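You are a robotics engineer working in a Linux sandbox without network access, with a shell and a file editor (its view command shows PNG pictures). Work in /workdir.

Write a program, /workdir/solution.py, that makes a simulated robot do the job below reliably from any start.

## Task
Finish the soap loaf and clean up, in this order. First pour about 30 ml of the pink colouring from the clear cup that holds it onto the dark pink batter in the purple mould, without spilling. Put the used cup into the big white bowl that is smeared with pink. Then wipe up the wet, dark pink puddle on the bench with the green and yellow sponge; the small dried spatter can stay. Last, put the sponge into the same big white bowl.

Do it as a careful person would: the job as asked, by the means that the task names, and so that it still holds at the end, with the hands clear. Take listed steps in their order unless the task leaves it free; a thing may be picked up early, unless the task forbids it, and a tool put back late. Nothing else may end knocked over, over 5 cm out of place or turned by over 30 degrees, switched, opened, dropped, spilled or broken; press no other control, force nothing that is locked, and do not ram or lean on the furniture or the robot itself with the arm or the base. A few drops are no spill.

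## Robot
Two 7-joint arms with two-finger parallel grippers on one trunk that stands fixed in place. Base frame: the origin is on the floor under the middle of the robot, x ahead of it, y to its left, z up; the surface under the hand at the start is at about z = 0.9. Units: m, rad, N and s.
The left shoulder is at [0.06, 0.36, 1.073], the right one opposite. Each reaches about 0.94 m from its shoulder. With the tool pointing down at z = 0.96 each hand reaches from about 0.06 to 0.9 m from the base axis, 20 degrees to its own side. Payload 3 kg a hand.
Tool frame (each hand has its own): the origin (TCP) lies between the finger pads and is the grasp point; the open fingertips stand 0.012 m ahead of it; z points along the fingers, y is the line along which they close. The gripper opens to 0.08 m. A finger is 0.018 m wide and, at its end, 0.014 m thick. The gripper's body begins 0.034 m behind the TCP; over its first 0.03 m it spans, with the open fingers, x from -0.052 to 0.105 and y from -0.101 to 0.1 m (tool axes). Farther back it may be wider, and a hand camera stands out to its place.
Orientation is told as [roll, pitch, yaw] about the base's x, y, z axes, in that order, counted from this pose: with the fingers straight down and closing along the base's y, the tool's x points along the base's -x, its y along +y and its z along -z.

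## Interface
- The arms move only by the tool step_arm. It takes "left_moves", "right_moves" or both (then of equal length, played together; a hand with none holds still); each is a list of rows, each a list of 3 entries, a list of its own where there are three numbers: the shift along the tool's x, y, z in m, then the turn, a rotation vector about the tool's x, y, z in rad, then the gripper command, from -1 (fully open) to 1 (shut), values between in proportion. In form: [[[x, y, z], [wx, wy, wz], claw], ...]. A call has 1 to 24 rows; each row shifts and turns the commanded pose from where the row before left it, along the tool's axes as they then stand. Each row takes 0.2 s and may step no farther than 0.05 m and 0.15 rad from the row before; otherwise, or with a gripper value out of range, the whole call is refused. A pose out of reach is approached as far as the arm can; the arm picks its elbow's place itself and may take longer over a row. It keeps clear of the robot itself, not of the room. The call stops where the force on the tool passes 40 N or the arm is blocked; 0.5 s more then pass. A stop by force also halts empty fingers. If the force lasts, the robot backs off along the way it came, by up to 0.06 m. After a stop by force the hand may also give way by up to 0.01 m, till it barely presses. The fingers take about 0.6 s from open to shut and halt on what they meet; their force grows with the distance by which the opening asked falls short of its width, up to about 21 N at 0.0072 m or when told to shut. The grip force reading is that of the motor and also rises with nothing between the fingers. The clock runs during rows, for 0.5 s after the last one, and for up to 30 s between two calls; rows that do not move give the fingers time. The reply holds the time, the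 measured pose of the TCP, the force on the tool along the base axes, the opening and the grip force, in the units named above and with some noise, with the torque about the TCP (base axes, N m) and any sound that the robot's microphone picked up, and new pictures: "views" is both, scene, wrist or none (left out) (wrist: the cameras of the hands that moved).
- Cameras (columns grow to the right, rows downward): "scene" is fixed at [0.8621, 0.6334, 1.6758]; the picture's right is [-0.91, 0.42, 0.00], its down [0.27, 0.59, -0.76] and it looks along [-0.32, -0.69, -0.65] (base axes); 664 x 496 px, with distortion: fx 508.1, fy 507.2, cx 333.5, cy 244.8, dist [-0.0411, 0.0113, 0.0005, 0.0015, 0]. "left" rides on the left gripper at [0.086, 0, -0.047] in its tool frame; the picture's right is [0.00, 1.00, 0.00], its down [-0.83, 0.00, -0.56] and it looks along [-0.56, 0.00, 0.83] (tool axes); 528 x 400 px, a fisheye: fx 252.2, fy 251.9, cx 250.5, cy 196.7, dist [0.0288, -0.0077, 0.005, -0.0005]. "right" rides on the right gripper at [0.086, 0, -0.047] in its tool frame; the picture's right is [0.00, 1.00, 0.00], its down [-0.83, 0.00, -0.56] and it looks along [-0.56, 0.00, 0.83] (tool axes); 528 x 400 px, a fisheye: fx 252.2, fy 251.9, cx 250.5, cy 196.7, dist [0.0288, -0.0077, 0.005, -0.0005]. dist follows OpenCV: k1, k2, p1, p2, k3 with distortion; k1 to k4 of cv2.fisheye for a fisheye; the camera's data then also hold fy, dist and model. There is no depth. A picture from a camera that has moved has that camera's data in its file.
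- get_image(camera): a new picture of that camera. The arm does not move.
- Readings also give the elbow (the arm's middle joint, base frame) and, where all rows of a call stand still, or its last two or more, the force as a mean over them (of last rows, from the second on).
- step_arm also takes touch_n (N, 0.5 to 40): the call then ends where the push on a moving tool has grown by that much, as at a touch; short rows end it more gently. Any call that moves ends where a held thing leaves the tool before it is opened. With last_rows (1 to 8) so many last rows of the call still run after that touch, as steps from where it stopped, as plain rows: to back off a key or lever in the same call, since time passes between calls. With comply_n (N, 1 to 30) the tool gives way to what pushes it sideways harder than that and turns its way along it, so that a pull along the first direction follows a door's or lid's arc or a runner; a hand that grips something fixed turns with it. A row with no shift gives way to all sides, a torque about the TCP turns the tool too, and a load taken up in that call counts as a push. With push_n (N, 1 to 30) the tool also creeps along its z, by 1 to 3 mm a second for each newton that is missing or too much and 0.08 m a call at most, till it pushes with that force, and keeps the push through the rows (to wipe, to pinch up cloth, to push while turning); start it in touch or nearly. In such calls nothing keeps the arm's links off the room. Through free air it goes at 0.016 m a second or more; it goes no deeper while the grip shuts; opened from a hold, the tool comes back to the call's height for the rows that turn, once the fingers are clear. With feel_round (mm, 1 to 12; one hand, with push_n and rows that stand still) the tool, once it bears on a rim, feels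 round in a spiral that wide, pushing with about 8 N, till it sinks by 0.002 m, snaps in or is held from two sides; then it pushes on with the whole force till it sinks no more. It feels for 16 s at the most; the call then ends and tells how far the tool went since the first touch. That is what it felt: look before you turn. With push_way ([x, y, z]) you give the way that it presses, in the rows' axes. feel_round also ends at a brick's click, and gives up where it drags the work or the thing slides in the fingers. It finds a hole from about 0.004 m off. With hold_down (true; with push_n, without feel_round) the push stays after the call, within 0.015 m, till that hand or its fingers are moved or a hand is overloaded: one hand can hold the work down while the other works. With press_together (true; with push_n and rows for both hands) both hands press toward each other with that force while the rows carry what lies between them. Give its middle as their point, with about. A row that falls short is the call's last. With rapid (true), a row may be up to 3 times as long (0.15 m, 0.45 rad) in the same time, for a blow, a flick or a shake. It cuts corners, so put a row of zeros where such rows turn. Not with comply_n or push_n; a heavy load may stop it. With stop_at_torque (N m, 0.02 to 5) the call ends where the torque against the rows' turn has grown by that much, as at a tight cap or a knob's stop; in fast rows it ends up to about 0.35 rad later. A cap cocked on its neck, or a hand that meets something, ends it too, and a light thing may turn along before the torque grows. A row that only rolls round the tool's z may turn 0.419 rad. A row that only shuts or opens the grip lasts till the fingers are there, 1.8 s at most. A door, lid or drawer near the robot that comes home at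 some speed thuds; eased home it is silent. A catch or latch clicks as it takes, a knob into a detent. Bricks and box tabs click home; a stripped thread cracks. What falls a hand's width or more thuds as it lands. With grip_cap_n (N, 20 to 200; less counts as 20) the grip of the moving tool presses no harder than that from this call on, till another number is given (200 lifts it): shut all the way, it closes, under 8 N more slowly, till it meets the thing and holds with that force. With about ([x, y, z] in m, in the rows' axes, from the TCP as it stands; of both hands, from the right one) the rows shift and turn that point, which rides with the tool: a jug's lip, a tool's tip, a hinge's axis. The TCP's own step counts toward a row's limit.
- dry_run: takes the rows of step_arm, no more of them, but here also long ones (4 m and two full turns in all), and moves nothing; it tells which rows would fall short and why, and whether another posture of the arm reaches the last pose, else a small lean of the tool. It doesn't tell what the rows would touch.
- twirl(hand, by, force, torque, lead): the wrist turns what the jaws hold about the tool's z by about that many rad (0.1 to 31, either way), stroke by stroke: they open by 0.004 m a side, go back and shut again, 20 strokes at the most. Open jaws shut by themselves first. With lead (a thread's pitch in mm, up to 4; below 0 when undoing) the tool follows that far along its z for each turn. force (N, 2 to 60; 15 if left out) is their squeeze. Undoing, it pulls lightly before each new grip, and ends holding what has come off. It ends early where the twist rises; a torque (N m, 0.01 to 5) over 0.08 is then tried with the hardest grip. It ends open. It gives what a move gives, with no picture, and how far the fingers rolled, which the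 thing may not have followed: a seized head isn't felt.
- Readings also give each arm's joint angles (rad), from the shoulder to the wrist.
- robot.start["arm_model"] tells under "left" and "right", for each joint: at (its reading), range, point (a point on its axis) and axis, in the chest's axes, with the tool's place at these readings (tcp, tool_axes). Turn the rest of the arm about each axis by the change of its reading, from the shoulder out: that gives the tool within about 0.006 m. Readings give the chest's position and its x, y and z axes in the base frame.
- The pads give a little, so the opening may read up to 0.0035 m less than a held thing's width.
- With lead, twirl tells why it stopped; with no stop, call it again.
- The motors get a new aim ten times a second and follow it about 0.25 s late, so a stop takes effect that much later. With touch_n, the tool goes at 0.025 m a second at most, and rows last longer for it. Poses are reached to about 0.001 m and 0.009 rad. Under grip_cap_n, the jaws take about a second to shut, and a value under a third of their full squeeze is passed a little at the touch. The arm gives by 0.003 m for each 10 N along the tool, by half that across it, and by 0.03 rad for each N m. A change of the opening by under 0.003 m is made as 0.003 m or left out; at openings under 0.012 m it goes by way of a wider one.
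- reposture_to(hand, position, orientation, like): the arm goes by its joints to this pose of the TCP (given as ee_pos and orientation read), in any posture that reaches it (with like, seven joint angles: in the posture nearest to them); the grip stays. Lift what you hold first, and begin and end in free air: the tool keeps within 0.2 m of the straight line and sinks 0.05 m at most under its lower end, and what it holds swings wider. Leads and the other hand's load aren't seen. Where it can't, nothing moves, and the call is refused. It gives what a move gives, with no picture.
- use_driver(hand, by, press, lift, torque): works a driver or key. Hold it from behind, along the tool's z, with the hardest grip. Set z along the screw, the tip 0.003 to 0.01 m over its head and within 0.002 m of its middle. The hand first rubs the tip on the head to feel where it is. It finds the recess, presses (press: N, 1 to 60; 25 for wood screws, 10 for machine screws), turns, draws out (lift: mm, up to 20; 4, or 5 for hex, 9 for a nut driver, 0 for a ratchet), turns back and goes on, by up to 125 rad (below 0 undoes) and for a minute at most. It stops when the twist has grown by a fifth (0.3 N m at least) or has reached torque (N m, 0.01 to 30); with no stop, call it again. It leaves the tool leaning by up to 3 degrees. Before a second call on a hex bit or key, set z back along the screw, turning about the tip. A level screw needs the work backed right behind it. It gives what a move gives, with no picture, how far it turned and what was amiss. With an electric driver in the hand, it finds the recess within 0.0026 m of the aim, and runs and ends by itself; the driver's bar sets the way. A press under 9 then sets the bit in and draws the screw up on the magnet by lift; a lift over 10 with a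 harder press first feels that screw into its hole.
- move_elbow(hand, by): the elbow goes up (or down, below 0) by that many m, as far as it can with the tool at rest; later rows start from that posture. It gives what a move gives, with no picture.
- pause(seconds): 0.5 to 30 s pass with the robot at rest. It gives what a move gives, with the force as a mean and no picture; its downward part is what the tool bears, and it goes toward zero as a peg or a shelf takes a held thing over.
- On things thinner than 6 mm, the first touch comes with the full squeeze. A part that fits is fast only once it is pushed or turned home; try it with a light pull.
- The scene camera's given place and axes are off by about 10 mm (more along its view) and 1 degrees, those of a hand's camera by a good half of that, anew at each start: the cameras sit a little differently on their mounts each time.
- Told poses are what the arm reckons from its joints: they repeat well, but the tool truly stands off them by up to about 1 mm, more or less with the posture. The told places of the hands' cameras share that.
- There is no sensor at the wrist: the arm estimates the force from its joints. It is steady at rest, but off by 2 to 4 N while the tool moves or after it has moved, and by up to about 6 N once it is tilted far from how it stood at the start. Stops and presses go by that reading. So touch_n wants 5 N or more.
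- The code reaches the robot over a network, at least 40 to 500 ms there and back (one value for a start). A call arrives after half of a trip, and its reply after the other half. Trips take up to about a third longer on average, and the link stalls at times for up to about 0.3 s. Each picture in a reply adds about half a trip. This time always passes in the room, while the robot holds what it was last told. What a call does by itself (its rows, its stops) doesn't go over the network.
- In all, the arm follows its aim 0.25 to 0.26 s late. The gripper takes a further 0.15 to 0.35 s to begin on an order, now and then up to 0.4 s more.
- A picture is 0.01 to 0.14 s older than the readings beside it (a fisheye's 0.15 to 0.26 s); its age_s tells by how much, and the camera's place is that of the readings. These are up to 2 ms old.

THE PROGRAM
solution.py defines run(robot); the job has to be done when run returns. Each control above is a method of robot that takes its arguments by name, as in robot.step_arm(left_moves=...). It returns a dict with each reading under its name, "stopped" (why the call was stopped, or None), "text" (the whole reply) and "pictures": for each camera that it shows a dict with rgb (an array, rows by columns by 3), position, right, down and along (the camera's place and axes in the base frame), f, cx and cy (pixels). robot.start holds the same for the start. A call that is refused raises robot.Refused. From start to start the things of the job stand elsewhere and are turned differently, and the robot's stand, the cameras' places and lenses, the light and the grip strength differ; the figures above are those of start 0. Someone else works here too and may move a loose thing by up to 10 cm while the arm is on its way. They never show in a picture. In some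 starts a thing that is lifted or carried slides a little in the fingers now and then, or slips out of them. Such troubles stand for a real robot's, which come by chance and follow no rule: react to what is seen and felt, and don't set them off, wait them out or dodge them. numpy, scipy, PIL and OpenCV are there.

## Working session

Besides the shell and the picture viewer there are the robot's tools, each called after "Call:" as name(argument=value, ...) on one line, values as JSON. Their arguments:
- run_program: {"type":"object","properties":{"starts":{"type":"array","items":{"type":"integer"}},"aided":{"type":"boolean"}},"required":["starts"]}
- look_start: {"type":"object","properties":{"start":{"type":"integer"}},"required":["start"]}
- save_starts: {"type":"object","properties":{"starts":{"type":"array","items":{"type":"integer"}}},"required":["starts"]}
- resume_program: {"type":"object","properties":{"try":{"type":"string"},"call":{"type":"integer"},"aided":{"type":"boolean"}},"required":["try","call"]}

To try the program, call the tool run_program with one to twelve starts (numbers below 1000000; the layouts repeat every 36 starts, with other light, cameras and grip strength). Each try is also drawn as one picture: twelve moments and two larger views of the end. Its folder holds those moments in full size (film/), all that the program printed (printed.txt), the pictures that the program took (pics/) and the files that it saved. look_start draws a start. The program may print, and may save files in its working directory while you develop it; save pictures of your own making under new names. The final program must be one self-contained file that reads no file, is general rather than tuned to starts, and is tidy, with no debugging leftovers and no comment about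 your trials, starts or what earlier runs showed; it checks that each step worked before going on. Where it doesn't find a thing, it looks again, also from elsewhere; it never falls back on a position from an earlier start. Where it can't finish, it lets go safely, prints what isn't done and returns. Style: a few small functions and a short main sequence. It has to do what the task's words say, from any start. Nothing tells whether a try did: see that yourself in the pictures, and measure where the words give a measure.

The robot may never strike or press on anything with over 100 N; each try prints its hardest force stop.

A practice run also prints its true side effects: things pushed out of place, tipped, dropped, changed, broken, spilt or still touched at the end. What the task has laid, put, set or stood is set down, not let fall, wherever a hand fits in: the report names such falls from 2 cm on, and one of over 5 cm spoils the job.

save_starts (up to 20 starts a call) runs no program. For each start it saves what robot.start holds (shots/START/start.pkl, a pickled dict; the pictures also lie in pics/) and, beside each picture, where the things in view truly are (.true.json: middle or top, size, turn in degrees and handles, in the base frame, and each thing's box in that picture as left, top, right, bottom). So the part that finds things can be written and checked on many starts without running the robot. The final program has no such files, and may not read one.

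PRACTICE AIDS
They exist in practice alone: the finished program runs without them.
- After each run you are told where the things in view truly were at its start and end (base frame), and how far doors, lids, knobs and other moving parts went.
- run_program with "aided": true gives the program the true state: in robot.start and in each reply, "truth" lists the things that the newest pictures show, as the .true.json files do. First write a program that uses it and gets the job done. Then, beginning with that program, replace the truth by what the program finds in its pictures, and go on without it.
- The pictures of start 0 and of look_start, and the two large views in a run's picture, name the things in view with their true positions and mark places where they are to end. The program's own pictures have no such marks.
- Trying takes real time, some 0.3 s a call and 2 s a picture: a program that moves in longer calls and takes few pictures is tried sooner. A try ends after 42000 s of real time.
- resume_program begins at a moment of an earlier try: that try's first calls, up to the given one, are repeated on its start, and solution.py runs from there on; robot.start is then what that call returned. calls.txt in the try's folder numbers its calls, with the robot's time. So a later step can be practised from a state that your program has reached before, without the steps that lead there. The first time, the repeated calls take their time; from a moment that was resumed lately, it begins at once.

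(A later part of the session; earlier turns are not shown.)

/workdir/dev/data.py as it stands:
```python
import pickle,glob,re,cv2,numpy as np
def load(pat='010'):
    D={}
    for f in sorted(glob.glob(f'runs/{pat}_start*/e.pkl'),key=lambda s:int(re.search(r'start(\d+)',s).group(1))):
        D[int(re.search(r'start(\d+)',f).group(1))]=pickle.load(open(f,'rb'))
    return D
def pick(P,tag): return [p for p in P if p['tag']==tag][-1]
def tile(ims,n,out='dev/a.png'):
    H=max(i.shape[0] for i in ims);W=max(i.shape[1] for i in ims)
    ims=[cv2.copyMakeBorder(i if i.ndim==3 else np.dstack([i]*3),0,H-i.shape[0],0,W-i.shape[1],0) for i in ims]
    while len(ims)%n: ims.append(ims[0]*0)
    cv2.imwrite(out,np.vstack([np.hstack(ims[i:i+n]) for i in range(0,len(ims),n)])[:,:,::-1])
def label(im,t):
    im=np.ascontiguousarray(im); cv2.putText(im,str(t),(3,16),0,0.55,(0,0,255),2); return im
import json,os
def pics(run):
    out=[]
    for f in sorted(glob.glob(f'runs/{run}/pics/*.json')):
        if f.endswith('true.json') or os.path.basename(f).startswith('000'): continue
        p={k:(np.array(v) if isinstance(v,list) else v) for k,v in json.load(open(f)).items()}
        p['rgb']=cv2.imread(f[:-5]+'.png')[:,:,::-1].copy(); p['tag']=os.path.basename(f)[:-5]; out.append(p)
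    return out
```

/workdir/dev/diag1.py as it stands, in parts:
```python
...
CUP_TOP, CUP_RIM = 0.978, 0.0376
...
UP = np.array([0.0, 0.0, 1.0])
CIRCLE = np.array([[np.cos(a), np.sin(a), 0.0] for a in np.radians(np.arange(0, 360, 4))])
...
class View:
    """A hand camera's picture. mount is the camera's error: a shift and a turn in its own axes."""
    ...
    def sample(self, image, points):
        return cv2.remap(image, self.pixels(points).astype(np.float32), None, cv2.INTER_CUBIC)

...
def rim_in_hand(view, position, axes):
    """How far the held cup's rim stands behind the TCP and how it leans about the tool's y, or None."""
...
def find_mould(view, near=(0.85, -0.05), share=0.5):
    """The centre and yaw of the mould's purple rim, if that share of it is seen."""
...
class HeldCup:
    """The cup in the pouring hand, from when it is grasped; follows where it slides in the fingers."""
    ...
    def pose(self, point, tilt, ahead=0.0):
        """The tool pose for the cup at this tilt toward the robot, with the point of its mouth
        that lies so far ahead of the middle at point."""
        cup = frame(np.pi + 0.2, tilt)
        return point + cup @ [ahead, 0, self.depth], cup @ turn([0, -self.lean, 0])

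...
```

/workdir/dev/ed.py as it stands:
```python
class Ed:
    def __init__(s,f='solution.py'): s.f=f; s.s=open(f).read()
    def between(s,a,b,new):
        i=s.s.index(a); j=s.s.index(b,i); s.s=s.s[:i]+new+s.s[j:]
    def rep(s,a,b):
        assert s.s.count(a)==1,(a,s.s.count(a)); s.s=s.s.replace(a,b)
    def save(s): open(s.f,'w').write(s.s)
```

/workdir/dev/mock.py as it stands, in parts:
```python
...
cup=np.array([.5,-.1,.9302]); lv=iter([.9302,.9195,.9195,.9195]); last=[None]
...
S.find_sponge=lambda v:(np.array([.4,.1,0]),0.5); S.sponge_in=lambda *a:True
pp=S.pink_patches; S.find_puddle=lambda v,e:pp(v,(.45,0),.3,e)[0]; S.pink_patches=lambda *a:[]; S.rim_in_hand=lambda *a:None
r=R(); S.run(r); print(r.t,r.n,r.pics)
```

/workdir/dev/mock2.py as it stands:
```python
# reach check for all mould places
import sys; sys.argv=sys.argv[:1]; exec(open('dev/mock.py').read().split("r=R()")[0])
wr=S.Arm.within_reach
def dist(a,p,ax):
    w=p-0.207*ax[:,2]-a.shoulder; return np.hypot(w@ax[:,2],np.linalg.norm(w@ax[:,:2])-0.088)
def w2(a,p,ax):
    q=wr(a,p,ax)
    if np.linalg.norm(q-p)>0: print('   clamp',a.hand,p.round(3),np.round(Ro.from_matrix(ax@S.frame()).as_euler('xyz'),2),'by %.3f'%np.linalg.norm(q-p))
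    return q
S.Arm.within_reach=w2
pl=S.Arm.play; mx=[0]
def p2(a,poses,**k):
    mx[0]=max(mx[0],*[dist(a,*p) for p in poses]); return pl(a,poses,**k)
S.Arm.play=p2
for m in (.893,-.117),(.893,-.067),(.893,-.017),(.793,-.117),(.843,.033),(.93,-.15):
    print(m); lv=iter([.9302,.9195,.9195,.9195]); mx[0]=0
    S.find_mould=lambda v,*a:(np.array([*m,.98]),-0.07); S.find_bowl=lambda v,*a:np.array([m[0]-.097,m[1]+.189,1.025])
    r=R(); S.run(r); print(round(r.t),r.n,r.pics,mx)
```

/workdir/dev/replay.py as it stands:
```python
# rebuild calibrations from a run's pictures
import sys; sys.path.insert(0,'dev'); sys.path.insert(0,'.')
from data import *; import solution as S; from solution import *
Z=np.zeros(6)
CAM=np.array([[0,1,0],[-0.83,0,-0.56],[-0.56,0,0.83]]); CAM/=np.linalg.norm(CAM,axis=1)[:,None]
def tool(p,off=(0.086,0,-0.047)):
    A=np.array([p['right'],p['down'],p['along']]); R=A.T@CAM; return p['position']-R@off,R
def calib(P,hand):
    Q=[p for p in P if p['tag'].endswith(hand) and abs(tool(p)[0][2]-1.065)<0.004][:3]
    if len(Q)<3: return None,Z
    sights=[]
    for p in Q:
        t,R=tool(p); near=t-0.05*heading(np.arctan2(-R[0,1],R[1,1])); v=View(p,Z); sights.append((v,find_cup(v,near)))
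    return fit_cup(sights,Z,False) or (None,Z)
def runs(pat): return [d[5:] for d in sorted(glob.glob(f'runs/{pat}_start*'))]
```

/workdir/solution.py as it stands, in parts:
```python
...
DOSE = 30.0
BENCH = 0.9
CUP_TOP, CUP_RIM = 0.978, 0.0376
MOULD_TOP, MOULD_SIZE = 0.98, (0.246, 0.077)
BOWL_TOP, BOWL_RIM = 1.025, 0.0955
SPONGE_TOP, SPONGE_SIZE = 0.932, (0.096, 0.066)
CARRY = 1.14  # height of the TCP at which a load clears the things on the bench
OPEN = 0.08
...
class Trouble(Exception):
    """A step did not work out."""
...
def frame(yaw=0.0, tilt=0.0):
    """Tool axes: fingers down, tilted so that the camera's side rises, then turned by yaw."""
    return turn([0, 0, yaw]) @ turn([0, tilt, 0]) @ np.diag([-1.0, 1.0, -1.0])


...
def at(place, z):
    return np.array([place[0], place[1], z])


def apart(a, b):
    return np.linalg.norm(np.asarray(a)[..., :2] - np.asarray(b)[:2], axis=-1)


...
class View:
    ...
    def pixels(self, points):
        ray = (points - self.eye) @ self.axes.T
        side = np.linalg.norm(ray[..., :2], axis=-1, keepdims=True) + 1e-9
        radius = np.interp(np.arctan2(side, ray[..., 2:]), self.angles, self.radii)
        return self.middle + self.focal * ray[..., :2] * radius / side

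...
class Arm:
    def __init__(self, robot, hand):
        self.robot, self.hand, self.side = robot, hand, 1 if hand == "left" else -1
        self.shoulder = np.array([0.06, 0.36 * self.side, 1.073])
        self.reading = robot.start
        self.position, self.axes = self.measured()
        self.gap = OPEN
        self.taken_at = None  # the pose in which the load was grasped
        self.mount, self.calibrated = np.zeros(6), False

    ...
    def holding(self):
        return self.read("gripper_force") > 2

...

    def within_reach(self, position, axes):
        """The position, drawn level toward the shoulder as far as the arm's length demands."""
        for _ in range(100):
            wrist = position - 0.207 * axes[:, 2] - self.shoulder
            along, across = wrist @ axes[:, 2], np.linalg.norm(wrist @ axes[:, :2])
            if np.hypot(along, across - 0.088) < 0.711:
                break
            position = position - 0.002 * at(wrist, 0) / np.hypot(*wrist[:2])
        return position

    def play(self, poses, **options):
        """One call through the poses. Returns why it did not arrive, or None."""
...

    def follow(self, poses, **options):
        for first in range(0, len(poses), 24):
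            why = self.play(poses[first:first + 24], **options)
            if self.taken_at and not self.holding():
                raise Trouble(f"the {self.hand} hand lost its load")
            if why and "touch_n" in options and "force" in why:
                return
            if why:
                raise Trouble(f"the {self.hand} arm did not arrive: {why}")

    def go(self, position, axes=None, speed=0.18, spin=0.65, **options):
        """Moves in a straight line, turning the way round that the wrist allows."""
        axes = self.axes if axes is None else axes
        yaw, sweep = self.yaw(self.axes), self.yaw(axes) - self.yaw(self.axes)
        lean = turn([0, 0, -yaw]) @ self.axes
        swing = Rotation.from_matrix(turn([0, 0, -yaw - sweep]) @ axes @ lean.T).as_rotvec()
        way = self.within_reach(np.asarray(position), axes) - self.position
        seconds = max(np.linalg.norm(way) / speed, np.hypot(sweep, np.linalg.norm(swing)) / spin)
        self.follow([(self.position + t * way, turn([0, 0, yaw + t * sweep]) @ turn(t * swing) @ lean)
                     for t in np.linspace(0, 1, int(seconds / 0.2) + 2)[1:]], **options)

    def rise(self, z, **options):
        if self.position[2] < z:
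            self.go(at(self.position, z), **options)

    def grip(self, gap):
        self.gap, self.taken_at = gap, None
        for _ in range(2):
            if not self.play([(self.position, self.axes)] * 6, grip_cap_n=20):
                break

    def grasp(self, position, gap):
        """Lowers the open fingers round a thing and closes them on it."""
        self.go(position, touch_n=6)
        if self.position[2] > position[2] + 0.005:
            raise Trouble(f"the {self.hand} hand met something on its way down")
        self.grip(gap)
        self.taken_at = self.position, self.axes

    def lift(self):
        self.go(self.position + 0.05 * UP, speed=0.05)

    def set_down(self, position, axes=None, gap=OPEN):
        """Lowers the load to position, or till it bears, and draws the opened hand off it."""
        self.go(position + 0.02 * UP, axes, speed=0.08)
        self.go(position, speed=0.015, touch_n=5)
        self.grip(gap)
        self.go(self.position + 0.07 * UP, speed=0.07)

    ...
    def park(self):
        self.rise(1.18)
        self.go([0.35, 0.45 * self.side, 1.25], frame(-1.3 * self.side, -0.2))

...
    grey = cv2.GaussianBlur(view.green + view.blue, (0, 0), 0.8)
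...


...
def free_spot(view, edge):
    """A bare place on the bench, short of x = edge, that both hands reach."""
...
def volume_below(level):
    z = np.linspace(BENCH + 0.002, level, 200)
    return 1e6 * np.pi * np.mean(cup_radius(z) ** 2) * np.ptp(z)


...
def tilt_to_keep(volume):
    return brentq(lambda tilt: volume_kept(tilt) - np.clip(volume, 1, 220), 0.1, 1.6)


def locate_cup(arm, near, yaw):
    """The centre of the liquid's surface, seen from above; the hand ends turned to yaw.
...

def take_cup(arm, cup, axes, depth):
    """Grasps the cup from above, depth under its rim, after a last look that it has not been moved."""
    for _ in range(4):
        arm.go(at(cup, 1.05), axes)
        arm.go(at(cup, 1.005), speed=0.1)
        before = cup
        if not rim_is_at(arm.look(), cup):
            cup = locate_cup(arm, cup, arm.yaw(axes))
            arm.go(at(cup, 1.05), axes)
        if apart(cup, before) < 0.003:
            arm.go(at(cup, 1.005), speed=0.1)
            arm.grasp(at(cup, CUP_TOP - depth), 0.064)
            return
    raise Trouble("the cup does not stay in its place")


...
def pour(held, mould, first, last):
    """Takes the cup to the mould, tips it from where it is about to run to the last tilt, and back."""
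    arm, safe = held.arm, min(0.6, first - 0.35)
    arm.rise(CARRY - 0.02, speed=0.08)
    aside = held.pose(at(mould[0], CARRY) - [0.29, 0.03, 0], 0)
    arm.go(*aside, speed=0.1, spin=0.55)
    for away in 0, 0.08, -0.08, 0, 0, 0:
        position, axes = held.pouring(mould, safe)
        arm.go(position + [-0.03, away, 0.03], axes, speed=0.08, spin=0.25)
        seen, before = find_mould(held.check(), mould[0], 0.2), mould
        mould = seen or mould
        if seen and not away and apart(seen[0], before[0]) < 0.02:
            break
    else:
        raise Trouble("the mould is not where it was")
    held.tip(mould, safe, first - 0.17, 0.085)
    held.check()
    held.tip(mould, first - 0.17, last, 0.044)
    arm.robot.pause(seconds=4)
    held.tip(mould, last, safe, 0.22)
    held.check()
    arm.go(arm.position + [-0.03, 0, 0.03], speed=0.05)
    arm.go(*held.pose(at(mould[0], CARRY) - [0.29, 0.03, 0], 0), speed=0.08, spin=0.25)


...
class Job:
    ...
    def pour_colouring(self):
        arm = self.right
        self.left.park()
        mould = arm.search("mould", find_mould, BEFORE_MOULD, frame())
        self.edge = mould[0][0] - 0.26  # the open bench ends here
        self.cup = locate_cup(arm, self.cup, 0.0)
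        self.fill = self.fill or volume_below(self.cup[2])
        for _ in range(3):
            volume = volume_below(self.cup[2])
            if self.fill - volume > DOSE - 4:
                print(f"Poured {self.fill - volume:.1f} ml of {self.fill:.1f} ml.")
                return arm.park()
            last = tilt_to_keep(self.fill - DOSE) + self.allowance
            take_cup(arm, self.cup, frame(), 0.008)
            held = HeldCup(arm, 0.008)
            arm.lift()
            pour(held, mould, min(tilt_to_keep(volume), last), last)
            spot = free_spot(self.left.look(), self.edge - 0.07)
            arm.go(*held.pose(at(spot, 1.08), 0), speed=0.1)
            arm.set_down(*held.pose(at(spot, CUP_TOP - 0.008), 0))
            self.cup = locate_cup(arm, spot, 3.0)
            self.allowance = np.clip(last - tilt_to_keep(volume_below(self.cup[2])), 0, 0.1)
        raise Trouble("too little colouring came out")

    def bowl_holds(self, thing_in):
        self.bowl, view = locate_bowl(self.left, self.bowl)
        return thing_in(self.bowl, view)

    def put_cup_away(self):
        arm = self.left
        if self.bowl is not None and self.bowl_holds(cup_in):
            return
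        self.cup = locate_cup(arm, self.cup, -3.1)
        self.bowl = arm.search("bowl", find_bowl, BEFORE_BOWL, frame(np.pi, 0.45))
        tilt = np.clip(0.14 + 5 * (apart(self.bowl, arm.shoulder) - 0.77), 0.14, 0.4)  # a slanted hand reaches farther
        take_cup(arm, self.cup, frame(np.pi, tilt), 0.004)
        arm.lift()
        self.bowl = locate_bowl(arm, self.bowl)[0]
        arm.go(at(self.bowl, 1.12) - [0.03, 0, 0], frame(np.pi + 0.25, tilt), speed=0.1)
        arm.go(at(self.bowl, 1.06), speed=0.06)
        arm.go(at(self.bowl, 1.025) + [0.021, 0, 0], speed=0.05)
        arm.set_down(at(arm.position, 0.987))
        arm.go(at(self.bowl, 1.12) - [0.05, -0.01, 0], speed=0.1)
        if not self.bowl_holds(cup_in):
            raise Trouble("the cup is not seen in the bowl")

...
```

Call:
resume_program(try="016_start894458", call=135)

```text
start 894458: the program ran to its end; ended at 259 s after 8 calls; force stops 0; side effects: sponge is still touched; picture: runs/019_start894458/film.png
truly, at the start (base frame, m): colour cup middle [0.5, 0.011, 0.939], turned 113.0 degrees; purple soap mould middle [0.842, -0.117, 0.943], turned -94.0 degrees; batter bowl middle [0.747, 0.089, 0.962], turned -96.0 degrees; sponge middle [0.281, 0.02, 0.916]; bottle cap middle [0.761, -0.355, 1.057], turned 0.0 degrees; jar lid middle [0.664, -0.385, 0.983], turned -90.0 degrees; jar lid middle [0.675, -0.449, 1.009], turned -90.0 degrees; gold mica jar middle [0.675, -0.449, 0.995], turned -90.0 degrees; lotion base bottle middle [0.761, -0.355, 0.981], turned 0.0 degrees; mister head middle [0.823, -0.346, 1.006], slid to -0.0 (shut 0.0, open 0.007); jar lid middle [0.841, -0.437, 1.06], turned -90.0 degrees; jar lid middle [0.676, -0.448, 0.973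], turned 80.0 degrees; jar lid middle [0.731, -0.463, 0.993], turned -88.0 degrees; sugar jar middle [0.664, -0.385, 0.943], turned -90.0 degrees; copper mica jar middle [0.841, -0.437, 1.043], turned -90.0 degrees; jar lid middle [0.73, -0.407, 0.951], turned -162.0 degrees
truly, at the end (base frame, m): colour cup middle [0.768, 0.072, 0.943], turned -41.0 degrees; purple soap mould middle [0.842, -0.117, 0.943], turned -94.0 degrees; batter bowl middle [0.748, 0.089, 0.962], turned -97.0 degrees; sponge middle [0.45, -0.033, 0.963]; batter scoop middle [0.728, -0.249, 0.914], turned -1.0 degrees; brown measuring spoon middle [0.711, 0.2, 0.908], turned -154.0 degrees; pink ball tool middle [0.683, -0.276, 0.917], turned 2.0 degrees; steel measuring spoon middle [0.699, 0.212, 0.906], turned -167.0 degrees; black spatula middle [0.32, -0.598, 0.905], turned -90.0 degrees; red cloth middle [0.756, -0.246, 0.906], its own corners [[0.621, -0.187, 0.902], [0.633, -0.167, 0.902], [0.866, -0.205, 0.947], [0.874, -0.175, 0.902]], 48% lying open; stick blender middle [0.649, 0.251, 0.925], turned 79.0 degrees; blender button middle [0.688, 0.245, 0.953], slid to -0.0 (shut 0.0, open 0.002); jar lid middle [0.664, -0.385, 0.983], turned -90.0 degrees; jar lid middle [0.675, -0.449, 1.009], turned -90.0 degrees; sugar jar middle [0.664, -0.385, 0.943], turned -90.0 degrees; bottle cap middle [0.691, -0.619, 1.093], turned -60.0 degrees
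truly, parts that move: mister head slides from 0 (shut) to 7 (open) mm: -0 at the start, -0 to -0 on the way, -0 at the end; scoop release wire turns from 0 (shut) to 2 (open) degrees: -0 at the start, -0 to -0 on the way, -0 at the end; blender button slides from 0 (shut) to 2 (open) mm: -0 at the start, -0 to -0 on the way, -0 at the end; thermometer button slides from 0 (shut) to 2 (open) mm: -0 at the start, -0 to -0 on the way, -0 at the end; pump head slides from 0 (shut) to 7 (open) mm: -0 at the start, -0 to -0 on the way, -0 at the end
start t 245.7 pos [ 0.4281 -0.0579  0.9244] F [0.9, -0.6, 2.1] gap 0.0795 grip 0.1 None
grip t 249.3 pos [ 0.4275 -0.058   0.9255] F [0.4, -1.1, 3.4] gap 0.0322 grip 7.6 stopped in row 2 (left hand): the held thing left the tool; the commanded pose is now the measured one
t: 249.3
left_ee_pos: [0.4275, -0.058, 0.9255]
left_orientation: [0.001, 0.961, -2.29]
left_force: [0.4, -1.1, 3.4]
left_mean force: [0.54, -1.17, 3.48]
left_ft_torque: [0.15, 0.25, 0.01]
left_finger_gap: 0.0322
left_gripper_force: 7.6
left_joint angles: [0.983, 0.456, 0.141, 1.93, -0.932, 1.405, -0.681]
left_elbow: [0.1679, 0.177, 1.3209]
right_ee_pos: [0.3509, -0.4484, 1.2519]
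right_orientation: [0.0, -0.197, 1.299]
right_force: [-0.9, -0.9, 0.0]
right_mean force: [-0.66, -1.17, -0.05]
right_ft_torque: [0.22, -0.19, 0.2]
right_finger_gap: 0.08
right_gripper_force: 0.1
right_joint angles: [0.101, -0.833, -0.325, 2.3, -0.042, 1.618, -1.426]
right_elbow: [-0.1169, -0.404, 1.344]
left joints allow a turn about the tool's z of: [2.967, -2.793]
chest position: [-0.0002, 0.0002, 1.0731]
chest axes: [[1.0, -0.0001, 0.0002], [0.0001, 1.0, -0.0001], [-0.0002, 0.0001, 1.0]]
stopped in row 2 (left hand): the held thing left the tool; the commanded pose is now the measured one
look t 250.4 pos [ 0.4271 -0.0587  0.9265] F [0.8, -0.5, 4.3] gap 0.0242 grip 13.4 None
grip2 t 252.1 pos [ 0.4269 -0.0582  0.9265] F [0.6, -0.8, 2.4] gap 0.031 grip 10.0 stopped in row 5 (left hand): the held thing left the tool; the commanded pose is now the measured one
lift t 254.0 pos [ 0.4268 -0.0592  0.9768] F [1.9, -0.3, -0.4] gap 0.0307 grip 8.1 None
end t 255.1 pos [ 0.4267 -0.0591  0.9765] F [1.9, -0.2, -0.2] gap 0.0307 grip 7.7 None
later t 259.1 pos [ 0.4267 -0.0591  0.9766] F [1.9, -0.1, -0.3] gap 0.0307 grip 7.4 None
```

```bash
cd /workdir && cp solution.py dev/diag1.py && cp dev/solution_v3.py solution.py && cat > dev/e22.py <<'EOF'
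from ed import Ed
e=Ed()
e.between("def rim_in_hand(view","def find_mould(",'''def ridges(view):
    """Near 1 on thin bright lines, such as the rim of the held cup."""
    grey = cv2.GaussianBlur(view.green + view.blue, (0, 0), 0.8)
    return cv2.GaussianBlur(np.tanh(cv2.morphologyEx(grey, cv2.MORPH_TOPHAT, np.ones((7, 7))) / 40), (0, 0), 1)


''')
e.between("class HeldCup:","    def pose(self, point",'''class HeldCup:
    """The cup in the pouring hand: how far its rim stands behind the TCP and how it leans about the tool's y.

    The camera rides on the hand, so the rim keeps its place in the picture unless the cup slides.
    """

    def __init__(self, arm, depth):
        self.arm, self.depth, self.lean = arm, depth, 0.0
        self.view, self.hand = arm.look(), arm.measured()
        near_side = CUP_RIM * CIRCLE[np.r_[-17:18], None] + np.linspace(-0.005, 0.005, 101)[:, None] * UP
        fits = ndimage.gaussian_filter(self.rim_fits(self.view, near_side, depth, 0.0), (1.5, 0))
        self.rim = near_side[np.arange(len(fits)), fits.argmax(1)]
        self.distinct = fits.max(1).mean() > 0.35

    def rim_fits(self, view, rim, depth, lean):
        x, y, z = np.moveaxis(rim, -1, 0)
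        z = z - depth
        points = np.broadcast_arrays(x * np.cos(lean) + z * np.sin(lean), y, z * np.cos(lean) - x * np.sin(lean))
        return self.view.sample(ridges(view), self.hand[0] + np.stack(points, -1) @ self.hand[1].T)

    def check(self):
        view = self.arm.look()
        depth, lean = np.mgrid[-0.008:0.014:0.00025, -0.4:0.4:0.005].reshape(2, -1, 1)
        fits = self.rim_fits(view, self.rim, depth, lean).mean(1)
        unmoved = (abs(depth - self.depth) < 0.001) & (abs(lean - self.lean) < 0.02)
        if self.distinct and fits.max() > max(0.45, 1.25 * fits[unmoved[:, 0]].max()):
            print("The cup has slid in the fingers.")
            self.depth, self.lean = depth.flat[fits.argmax()], lean.flat[fits.argmax()]
        return view

''')
e.save()
EOF
python dev/e22.py && cat > dev/t24.py <<'EOF'
from replay import *
class A:
    def __init__(s,m): s.m=m
    def look(s): return View(s.p,s.m)
    def measured(s): return tool(s.p)
def test(ref,others,m):
    a=A(m); a.p=ref; h=HeldCup(a,0.008); out='ref %.2f'%h.rim_fits(h.view,h.rim[None],0.008,0).mean()
    depth,lean=np.mgrid[-0.008:0.014:0.00025,-0.4:0.4:0.005].reshape(2,-1,1)
    for p in others:
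        f=h.rim_fits(View(p,m),h.rim,depth,lean).mean(1); un=((abs(depth-0.008)<0.001)&(abs(lean)<0.02))[:,0]; k=f.argmax()
        out+=' | %.1f %+.3f %.2f/%.2f'%(depth.flat[k]*1e3,lean.flat[k],f[k],f[un].max())
    return out
for r in runs('016'):
    P=pics(r); c,m=calib(P,'right')
    Q=[p for p in P if p['tag'].endswith('right') and ((tool(p)[0][0]>0.62 and tool(p)[0][2]<1.2 and tool(p)[1][0,2]>0.4) or tool(p)[0][2]<0.98)]
    print(r[9:],test(Q[0],Q[1:],m))
    if r[9:]=='129611': m0=m
Q=[p for p in pics('017_start129611') if tool(p)[0][2]<0.98]
print('true 4,0 | 11,0 | 8,-.1 | 8,.1 | 5,.05 | 8,-.2 | 8,0 (dx)'); print(test(Q[0],Q[1:],m0))
for r in runs('01[13]'):
    P=pics(r); c,m=calib(P,'right')
    Q=[p for p in P if p['tag'].endswith('right') and (tool(p)[0][0]>0.62 and tool(p)[0][2]<1.2 and tool(p)[1][0,2]>0.4)]
    if Q: print(r[9:],test(Q[0],Q[1:],m))
EOF
python dev/t24.py
```

```text
129611 ref 0.37 | 8.2 -0.005 0.49/0.49 | 7.0 +0.020 0.49/0.48 | 7.2 +0.020 0.55/0.55
294881 ref 0.48 | 11.0 -0.075 0.59/0.57 | 8.5 -0.015 0.50/0.50 | 10.5 -0.065 0.65/0.63
305324 ref 0.34 | 10.0 -0.045 0.48/0.48 | 6.5 +0.035 0.44/0.44 | 9.8 -0.040 0.53/0.53
323394 ref 0.52 | 7.2 +0.030 0.68/0.68 | 7.8 +0.010 0.72/0.72 | 7.0 +0.035 0.68/0.68
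346906 ref 0.34 | 11.2 -0.080 0.53/0.52 | 8.2 -0.010 0.49/0.49 | 11.0 -0.075 0.58/0.57
625395 ref 0.34 | 8.2 -0.005 0.48/0.48 | 8.0 +0.000 0.47/0.47 | 8.2 -0.005 0.53/0.53
730135 ref 0.60 | 9.0 -0.025 0.65/0.65 | 8.0 +0.000 0.65/0.65 | 9.0 -0.025 0.72/0.71
772777 ref 0.32 | 5.0 +0.075 0.51/0.51 | 5.5 +0.060 0.54/0.53 | 4.8 +0.080 0.55/0.54
832406 ref 0.38 | 8.8 -0.040 0.45/0.45 | 7.0 +0.005 0.39/0.39 | 8.8 -0.040 0.51/0.51
869520 ref 0.31 | 13.8 -0.200 0.38/0.14 | 11.5 -0.160 0.36/0.14 | -6.8 +0.295 0.41/0.15
870775 ref 0.67 | 6.5 +0.045 0.77/0.77 | 6.2 +0.045 0.74/0.73 | 6.8 +0.035 0.78/0.78
894458 ref 0.37 | 11.0 -0.065 0.52/0.51 | 8.0 +0.000 0.46/0.46 | 8.2 -0.005 0.54/0.54
true 4,0 | 11,0 | 8,-.1 | 8,.1 | 5,.05 | 8,-.2 | 8,0 (dx)
ref 0.40 | 5.2 -0.045 0.40/0.11 | 5.5 +0.130 0.41/0.12 | 8.8 -0.120 0.36/0.15 | 3.0 +0.210 0.38/0.11 | 4.8 +0.050 0.37/0.35 | 4.0 -0.095 0.36/0.13 | 4.2 +0.060 0.44/0.42
40 ref 0.60 | 5.0 +0.075 0.51/0.50 | 8.0 +0.000 0.62/0.62
51 ref 0.59 | 7.2 +0.020 0.47/0.47 | 7.8 +0.005 0.66/0.66
34303 ref 0.66 | 4.8 +0.085 0.54/0.50 | 7.5 +0.010 0.66/0.66
423016 ref 0.73 | 7.8 +0.005 0.70/0.70 | 7.8 +0.005 0.76/0.76
549359 ref 0.58 | 4.8 +0.080 0.53/0.52 | 7.8 +0.005 0.64/0.64
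625333 ref 0.66 | 6.5 +0.040 0.59/0.59 | 7.8 +0.005 0.72/0.72
734868 ref 0.65 | 6.8 +0.030 0.63/0.62 | 6.8 +0.030 0.68/0.67
769233 ref 0.50 | 6.8 +0.030 0.44/0.44 | 8.2 -0.005 0.52/0.52
814550 ref 0.62 | 6.5 +0.035 0.56/0.56 | 7.8 +0.005 0.64/0.64
872865 ref 0.68 | 5.2 +0.070 0.62/0.60 | 8.0 +0.000 0.69/0.69
875113 ref 0.67 | 6.0 +0.050 0.51/0.51 | 7.0 +0.025 0.74/0.74
915410 ref 0.60 | 6.0 +0.045 0.56/0.55 | 8.0 +0.000 0.61/0.61
938099 ref 0.67 | 4.5 +0.090 0.69/0.65 | 8.0 +0.000 0.69/0.69
```

```bash
cd /workdir && cat > dev/t25.py <<'EOF'
from replay import *
OFF=np.arange(-0.012,0.016,0.0001)
def prof(ref,p,m):
    v0=View(ref,m); t,R=tool(ref); v=View(p,m)
    arc=CUP_RIM*CIRCLE[np.r_[-9:10],None]+(OFF[:,None]-0.008)*UP
    return v0.sample(v.green+v.blue,t+arc@R.T)
def meas(s):
    a=ndimage.gaussian_filter(s,(0,4),order=(0,2)); a=np.median(-a,0)*100
    b=ndimage.gaussian_filter(s,(0,4),order=(0,1)); b=np.median(-b,0)*10
    def pk(a):
        k=a.argmax(); return '%5.1f(%3.0f/%2.0f)'%(OFF[k]*1e3,a[k],a[abs(OFF-OFF[k])>0.002].max())
    return pk(a),pk(b)
rows=[]
def test(name,Q,m):
    S=[prof(Q[0],p,m) for p in Q]; M=[meas(s) for s in S]
    print('%7s'%name,'ridge',' '.join(x[0] for x in M),' edge',' '.join(x[1] for x in M))
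    rows.append(np.hstack([np.repeat(s,2,0) for s in S[:4]]))
for r in runs('016'):
    P=pics(r); c,m=calib(P,'right')
    test(r[9:],[p for p in P if p['tag'].endswith('right') and ((tool(p)[0][0]>0.62 and tool(p)[0][2]<1.2 and tool(p)[1][0,2]>0.4) or tool(p)[0][2]<0.98)],m)
    if r[9:]=='129611': m0=m
test('known',[p for p in pics('017_start129611') if tool(p)[0][2]<0.98],m0)
cv2.imwrite('dev/a.png',(np.vstack(rows)/2).clip(0,255).astype(np.uint8))
EOF
python dev/t25.py
```

```text
 129611 ridge  -1.2( 74/13)  -1.1(256/16)  -0.9(318/10)  -0.9(230/17)  edge  -0.7( 35/ 6)  -0.6( 76/13)  -0.4( 41/ 8)  -0.4( 79/ 8)
 294881 ridge   1.3(105/13)   1.1(275/19)   1.1(147/19)   1.5(277/13)  edge   1.7( 47/ 6)   1.9(108/ 8)   1.8( 67/ 5)   2.0(107/ 7)
 305324 ridge  -0.5( 71/ 6)  -0.6(228/10)  -0.7(180/ 8)  -0.6(243/14)  edge  -0.2( 26/ 2)  -0.1( 78/ 4)  -0.1( 47/ 4)  -0.0( 87/ 5)
 323394 ridge   3.4(132/ 8)   3.2(160/17)   3.3(258/14)   3.4(164/13)  edge   4.0( 16/ 5)   3.9( 84/ 4)   4.2( 69/ 5)   4.1( 80/ 4)
 346906 ridge   1.0( 69/ 8)   1.1(313/12)   0.9(190/ 8)   1.1(276/13)  edge   1.5( 31/ 2)   1.5( 93/ 3)   1.5( 58/ 2)   1.7( 98/ 4)
 625395 ridge   0.1( 56/17)   0.1(232/18)  -0.1(144/16)  -0.0(247/16)  edge   0.2( 24/ 4)   0.5( 81/ 7)   0.3( 56/ 4)   0.6( 92/10)
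 730135 ridge   2.9(113/10)   3.1(198/12)   2.9(138/16)   3.0(228/10)  edge   3.0( 42/ 3)   3.4( 90/ 4)   3.3( 64/ 7)   3.5( 92/ 7)
 772777 ridge  -1.1( 61/10)  -1.1(209/12)  -1.1(211/12)  -1.1(201/13)  edge  -0.7( 14/ 3)  -0.4( 79/ 5)  -0.5( 54/ 6)  -0.3( 74/ 6)
 832406 ridge  -0.6( 92/ 9)   0.3(267/10)   0.2(125/10)   0.4(298/13)  edge  -0.2( 45/ 3)   0.9( 96/ 6)   0.6( 63/ 6)   0.9( 98/ 5)
 869520 ridge  -0.6( 53/ 7)   3.4(201/ 7)   3.2(178/ 7)   3.3(207/ 8)  edge  -0.2( 24/ 2)   3.7( 73/ 6)   3.8( 52/ 4)   3.9( 89/ 7)
 870775 ridge   3.8(190/ 9)   3.7(257/21)   3.5(357/17)   3.7(270/14)  edge   4.1( 60/ 5)   4.2(108/ 4)   4.2( 81/ 8)   4.1(101/ 5)
 894458 ridge  -0.1( 87/ 7)  -0.2(264/ 8)  -0.3(179/10)  -0.1(261/10)  edge   0.2( 34/ 3)   0.4( 99/ 5)   0.2( 72/ 4)   0.6( 99/ 6)
  known ridge  -0.8( 92/13)   3.7(114/14)  -3.6( 94/12)   3.6(160/12)  -4.2( 97/15)   0.5( 94/13)   6.8(176/12)   0.4(100/11)  edge  -0.4( 40/ 6)   4.3( 34/ 5)  -3.2( 44/ 4)   4.3( 23/ 7)  -3.7( 43/ 5)   1.0( 41/ 7)   7.6( 25/ 6)   1.0( 38/ 5)
```

View /workdir/dev/a.png

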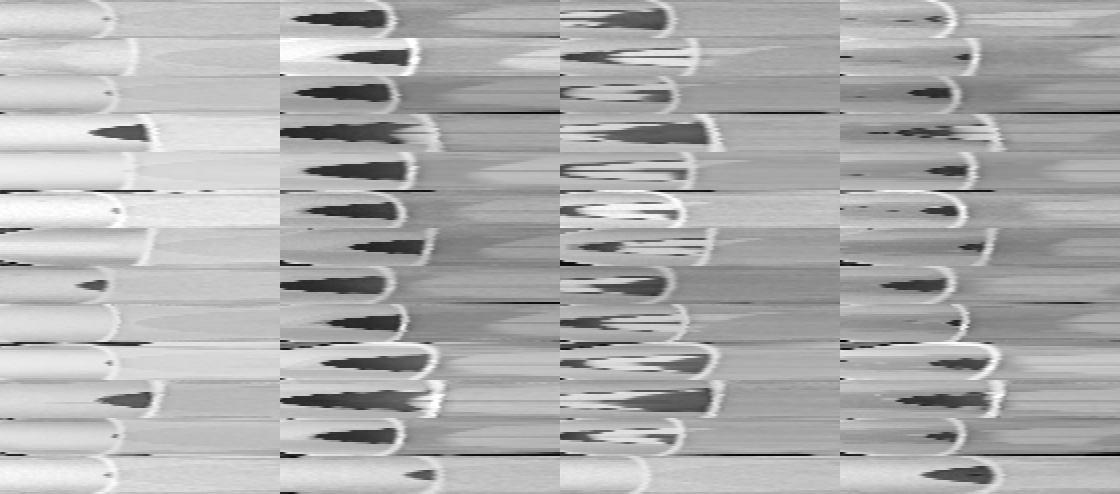

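```bash
cd /workdir && cat > dev/t26.py <<'EOF'
from replay import *
ims=[]
for r in '869520','832406':
    P=pics('016_start'+r)
    for p in P:
        t,R=tool(p)
        if (p['tag'].endswith('right') and ((t[0]>0.62 and t[2]<1.2 and R[0,2]>0.4) or t[2]<0.98)): print(r,p['tag'],t.round(4)); ims.append(label(p['rgb'].copy(),r+' '+p['tag']))
ims=[ims[0],ims[1],ims[4],ims[5]]
for r in runs('016'):
    P=pics(r); p=[p for p in P if p['tag'].endswith('left') and abs(tool(p)[0][2]-1.15)<0.004 and tool(p)[1][0,0]>0.5][0]
    ims.append(label(p['rgb'].copy(),r[9:]+' '+p['tag']))
tile([cv2.resize(i,None,fx=.8,fy=.8,interpolation=cv2.INTER_AREA) for i in ims],4)
EOF
python dev/t26.py
```

```text
869520 030_right [ 0.3547 -0.1495  0.9709]
869520 040_right [ 0.7872 -0.0025  1.1039]
869520 045_right [ 0.8175 -0.0026  1.0682]
869520 056_right [ 0.8233 -0.0018  1.0748]
832406 030_right [ 0.3545 -0.2615  0.9713]
832406 040_right [ 0.799  -0.1074  1.1044]
832406 045_right [ 0.8175 -0.1065  1.068 ]
832406 056_right [ 0.823  -0.1053  1.0749]
```

View /workdir/dev/a.png

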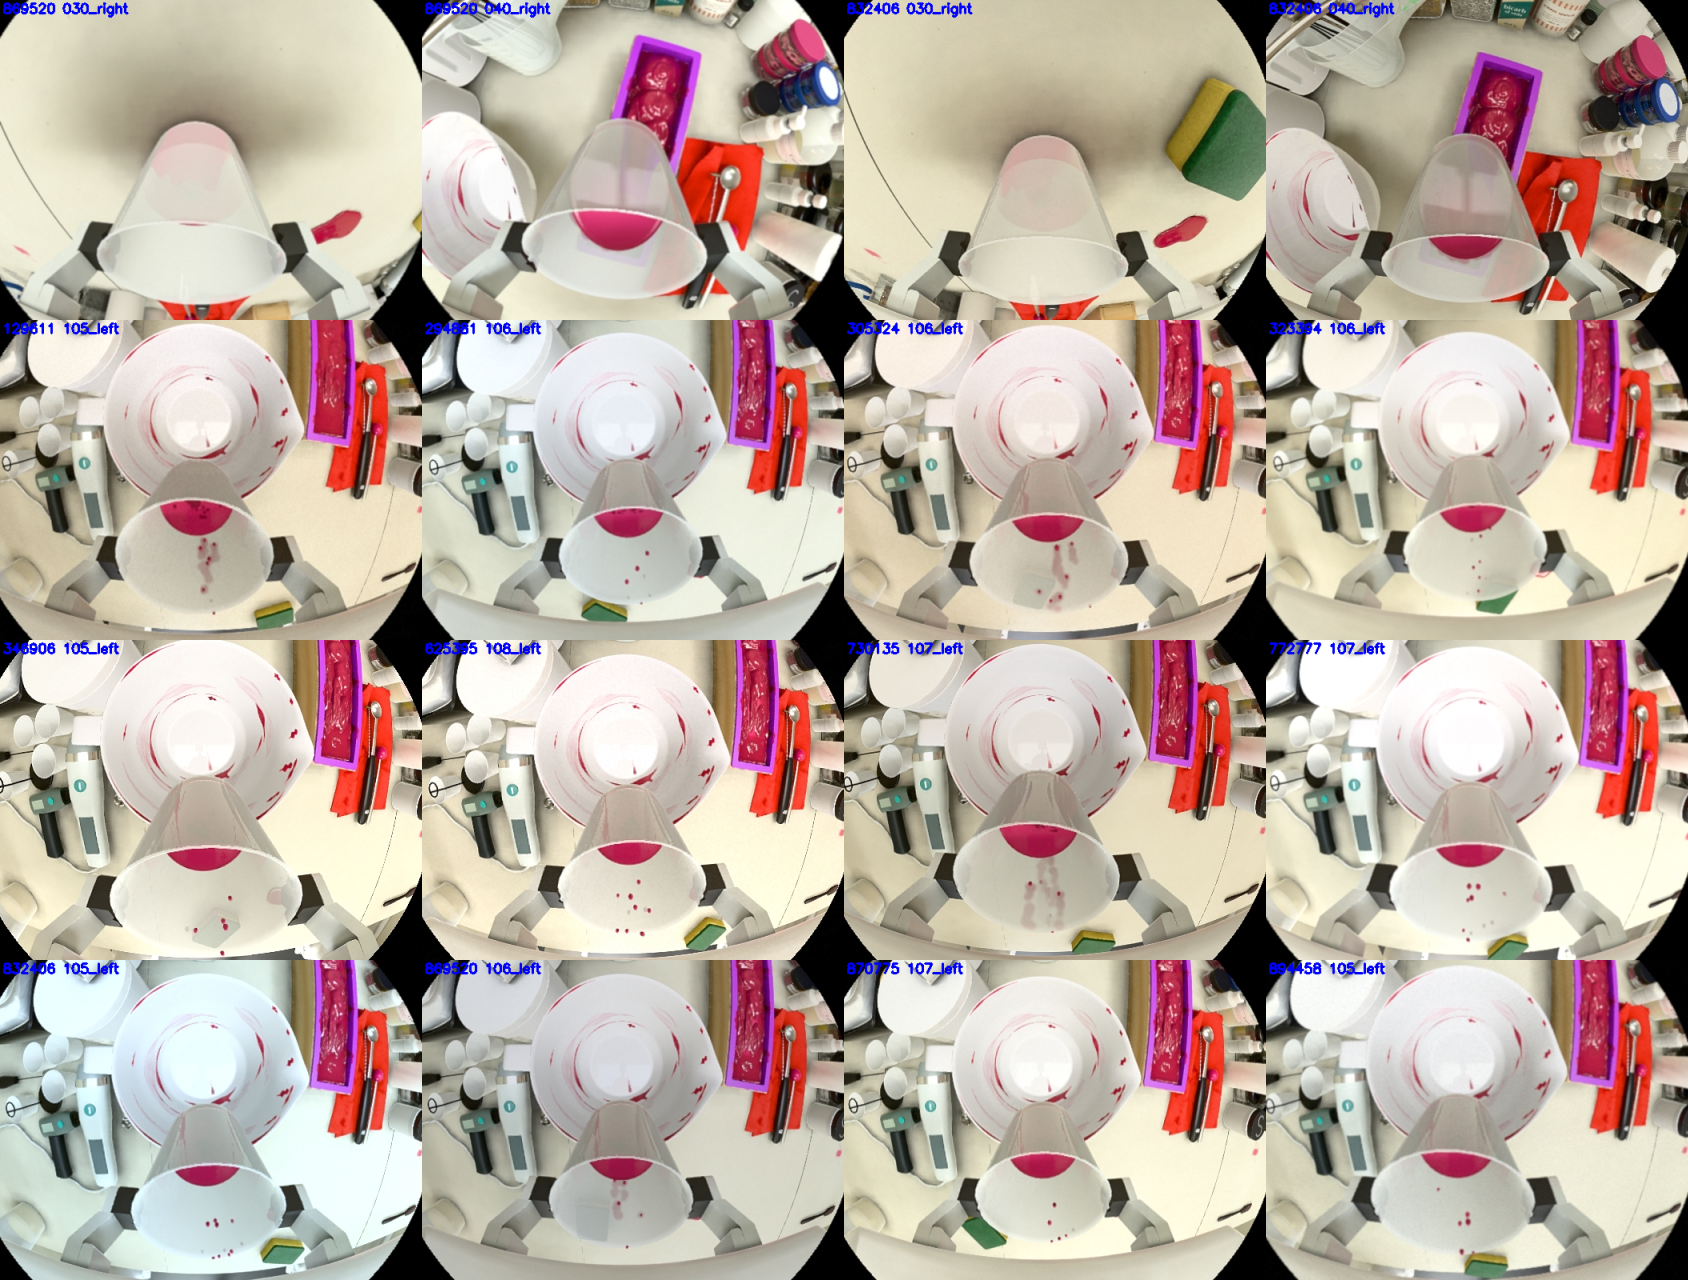

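```bash
cd /workdir && cp dev/solution_v3.py solution.py && cat > dev/e23.py <<'EOF'
from ed import Ed
e=Ed()
e.between("def rim_in_hand(view","def find_mould(","")
e.between("class HeldCup:","    def pose(self, point",'''class HeldCup:
    """The cup in the pouring hand: how far its rim stands behind the TCP, and its lean about the tool's y.

    The camera rides on the hand, so the rim keeps its place in the picture unless the cup slides.
    """
    SHIFTS = np.arange(-0.016, 0.016, 0.0001)

    def __init__(self, arm):
        self.arm, self.depth, self.lean, self.slid = arm, CUP_HOLD, 0.0, False
        view = arm.look()
        position, axes = arm.measured()
        arcs = CUP_RIM * CIRCLE[np.r_[-9:10], None] + (self.SHIFTS[:, None] - CUP_HOLD) * UP
        self.pixels = view.pixels(position + arcs @ axes.T).astype(np.float32)
        self.rim = self.find_rim(view)

    def find_rim(self, view):
        """Where along the fingers the bright near side of the rim is seen, or None."""
        strip = cv2.remap(view.green + view.blue, self.pixels, None, cv2.INTER_CUBIC)
        ridge = np.median(-ndimage.gaussian_filter(strip, (0, 4), order=(0, 2)), 0)
        return self.SHIFTS[ridge.argmax()] if ridge.max() > 0.3 else None

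    def check(self):
        """Follows a slide. As a cup does not slide upward, a rim that has come nearer means a lean."""
        view = self.arm.look()
        rim = self.find_rim(view)
        if self.rim is None:
            self.rim = rim
        elif rim is not None and abs(rim - self.rim) > 0.002:
            shift, self.rim, self.slid = rim - self.rim, rim, True
            self.depth -= max(shift, 0)
            self.lean -= min(shift, 0) / CUP_RIM
            print(f"The cup has slid in the fingers by {1000 * shift:.0f} mm.")
        if self.depth < -0.002:
            raise Trouble("the cup is slipping out")
        return view

''')
e.rep("CUP_TOP, CUP_RIM = 0.978, 0.0376\n","CUP_TOP, CUP_RIM = 0.978, 0.0376\nCUP_HOLD = 0.008  # how far under its rim the cup is grasped\n")
e.rep('''def take_cup(arm, cup, axes, depth):
    """Grasps the cup from above, depth under its rim, after a last look that it has not been moved."""''','''def take_cup(arm, cup, axes):
    """Grasps the cup from above, after a last look that it has not been moved."""''')
e.rep('''            arm.grasp(at(cup, CUP_TOP - depth), 0.064)
            return
''','''            return arm.grasp(at(cup, CUP_TOP - CUP_HOLD), gap=0.064, cap=20)
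''')
e.rep("take_cup(arm, self.cup, frame(np.pi, tilt), 0.004)","take_cup(arm, self.cup, frame(np.pi, tilt))")
e.rep("    arm.rise(CARRY - 0.02, speed=0.08)\n    aside = held.pose(at(mould[0], CARRY) - [0.29, 0.03, 0], 0)\n    arm.go(*aside, speed=0.1, spin=0.55)\n",
      "    aside = at(mould[0], CARRY) - [0.29, 0.03, 0]\n    arm.go(*held.pose(aside, 0), speed=0.1, spin=0.55)\n")
e.rep("    arm.go(*held.pose(at(mould[0], CARRY) - [0.29, 0.03, 0], 0), speed=0.08, spin=0.25)","    arm.go(*held.pose(aside, 0), speed=0.08, spin=0.25)")
e.between("        for _ in range(3):\n            volume = volume_below","    def bowl_holds(",'''        aim = tilt_to_keep(self.fill - DOSE)
        for _ in range(4):
            volume = volume_below(self.cup[2])
            enough = self.fill - volume > DOSE - 4
            if enough and apart(self.cup, self.left.shoulder) < 0.74:
                print(f"Poured {self.fill - volume:.1f} ml of {self.fill:.1f} ml.")
                return arm.park()
            take_cup(arm, self.cup, frame())
            held = HeldCup(arm)
            arm.lift()
            arm.rise(CARRY - 0.02, speed=0.08)
            if not enough:
                pour(held, mould, tilt_to_keep(volume), aim + self.allowance)
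            spot = free_spot(self.left.look(), self.edge - 0.07)
            arm.go(*held.pose(at(spot, 1.08), 0), speed=0.1, spin=0.55)
            arm.set_down(*held.pose(at(spot, CUP_TOP - 0.008), 0))
            self.cup = locate_cup(arm, spot, 3.0)
            if not held.slid:
                self.allowance += np.clip((aim - tilt_to_keep(volume_below(self.cup[2]))) / 2, 0, 0.04)
        raise Trouble("too little colouring came out")

''')
# grip and stops
e.rep('''        self.gap = OPEN
        self.taken_at''','''        self.gap, self.cap = OPEN, 200
        self.taken_at''')
e.rep("grip_cap_n=20):","grip_cap_n=self.cap):")
e.between("    def grasp(self","        self.go(position, touch_n=6)",'''    def grasp(self, position, gap, cap=200):
        """Lowers the open fingers round a thing and closes them on it, with cap N at the most."""
        if apart(self.within_reach(position, self.axes), position) > 0:
            raise Trouble(f"the {self.hand} hand does not reach that far")
''')
e.rep('''        self.grip(gap)
        self.taken_at = self.position, self.axes
''','''        self.cap = cap
        self.grip(gap)
        self.taken_at = self.position, self.axes
''')
e.between("    def follow(self","    def go(self",'''    def follow(self, poses, **options):
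        """Goes through the poses, and on from a stop for a load that has only settled in the fingers."""
        while poses:
            why = self.play(poses[:24], **options)
            if self.taken_at and not self.holding():
                raise Trouble(f"the {self.hand} hand lost its load")
            if not why:
                poses = poses[24:]
            elif "left the tool" in why:
                poses = poses[1 + np.argmin([self.distance(*pose) for pose in poses[:24]]):]
            elif "force" in why and "touch_n" in options:
                return
            else:
                raise Trouble(f"the {self.hand} arm did not arrive: {why}")

''')
e.rep('''    def within_reach(self''','''    def distance(self, position, axes):
        """How far off a pose is, with a turn counted as the way of a point 0.1 m from the TCP."""
        return np.linalg.norm(position - self.position) + 0.07 * np.linalg.norm(axes - self.axes)

    def within_reach(self''')
e.save()
EOF
python dev/e23.py && sed -i 's/; S.rim_in_hand=lambda \*a:None//' dev/mock.py && python dev/mock.py && python dev/mock2.py | grep -v -e Done -e Poured && cat > dev/t27.py <<'EOF'
from replay import *
import sys
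class A:
    def __init__(s,m): s.m=m
    def look(s): return View(s.p,s.m)
    def measured(s): return tool(s.p)
for r in runs(sys.argv[1]):
    P=pics(r); c,m=calib(P,'right')
    Q=[p for p in P if p['tag'].endswith('right') and ((tool(p)[0][0]>0.62 and tool(p)[0][2]<1.2 and tool(p)[1][0,2]>0.4) or tool(p)[0][2]<0.98)]
    if not Q: continue
    a=A(m); a.p=Q[0]; h=HeldCup(a)
    print(r[9:],[None if x is None else float(round(x*1e3,1)) for x in (h.find_rim(View(p,m)) for p in Q)])
EOF
python dev/t27.py '01[136]'
```

```text
Poured 29.4 ml of 71.9 ml.
Done.
214.89999999999753 152 27
(0.893, -0.117)
   clamp left [0.748 0.072 1.14 ] [ 0.   -0.1   3.14] by 0.026
216 152 27 [np.float64(0.7093889218033402)]
(0.893, -0.067)
   clamp left [0.748 0.122 1.14 ] [ 0.   -0.1   3.14] by 0.008
216 152 27 [np.float64(0.7100451809472393)]
(0.893, -0.017)
   clamp right [ 0.879 -0.007  1.073] [ 0.    0.6  -2.94] by 0.004
216 152 27 [np.float64(0.7147040069132243)]
(0.793, -0.117)
213 152 27 [np.float64(0.6728793131526711)]
(0.843, 0.033)
216 152 27 [np.float64(0.6934053520852567)]
(0.93, -0.15)
   clamp left [0.854 0.039 1.025] [ 0.    0.4  -2.89] by 0.008
   clamp left [0.847 0.042 1.057] [ 0.    0.4  -2.89] by 0.006
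   clamp left [0.773 0.039 1.115] [0.   0.   3.14] by 0.028
   clamp left [0.776 0.039 1.055] [ 0.   -0.1   3.14] by 0.034
   clamp left [0.785 0.039 1.013] [ 0.   -0.1   3.14] by 0.032
   clamp left [0.785 0.039 0.993] [ 0.   -0.1   3.14] by 0.026
   clamp left [0.761 0.049 1.063] [ 0.   -0.1   3.14] by 0.018
   clamp left [0.745 0.056 1.14 ] [ 0.   -0.1   3.14] by 0.028
217 152 27 [np.float64(0.7109570389792315)]
40 [-0.5, -0.5, -0.4]
51 [0.5, 0.6, 0.7]
34303 [1.7, 1.6, 1.8]
423016 [2.2, 2.2, 2.5]
549359 [0.7, 0.6, 0.8]
625333 [2.0, 2.1, 2.3]
734868 [2.4, 2.3, 2.4]
769233 [-1.1, -0.9, -1.1]
814550 [2.2, 2.2, 2.3]
872865 [1.4, 1.4, 1.5]
875113 [1.7, 1.6, 1.8]
915410 [-0.5, -0.4, -0.5]
938099 [2.9, 3.0, 2.8]
129611 [-1.2, -1.1, -0.9, -0.9]
294881 [1.3, 1.1, 1.1, 1.5]
305324 [-0.5, -0.6, -0.7, -0.6]
323394 [3.4, 3.2, 3.3, 3.4]
346906 [1.0, 1.1, 0.9, 1.1]
625395 [0.1, 0.1, -0.1, -0.0]
730135 [2.9, 3.1, 2.9, 3.0]
772777 [-1.1, -1.1, -1.1, -1.1]
832406 [-0.6, 0.3, 0.2, 0.4]
869520 [-0.6, 3.4, 3.2, 3.3]
870775 [3.8, 3.7, 3.5, 3.7]
894458 [-0.1, -0.2, -0.3, -0.1]
```

```bash
cd /workdir && cp solution.py dev/solution_v4.py && python -c "
import random; random.seed(15)
print([36*random.randrange(100,27000)+l for l in (17,18,20,22,23,24,26,27,28,29,30,32)])"
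```

```text
[250109, 17334, 618572, 871798, 46283, 189996, 285470, 23535, 68428, 953093, 807366, 177332]
```

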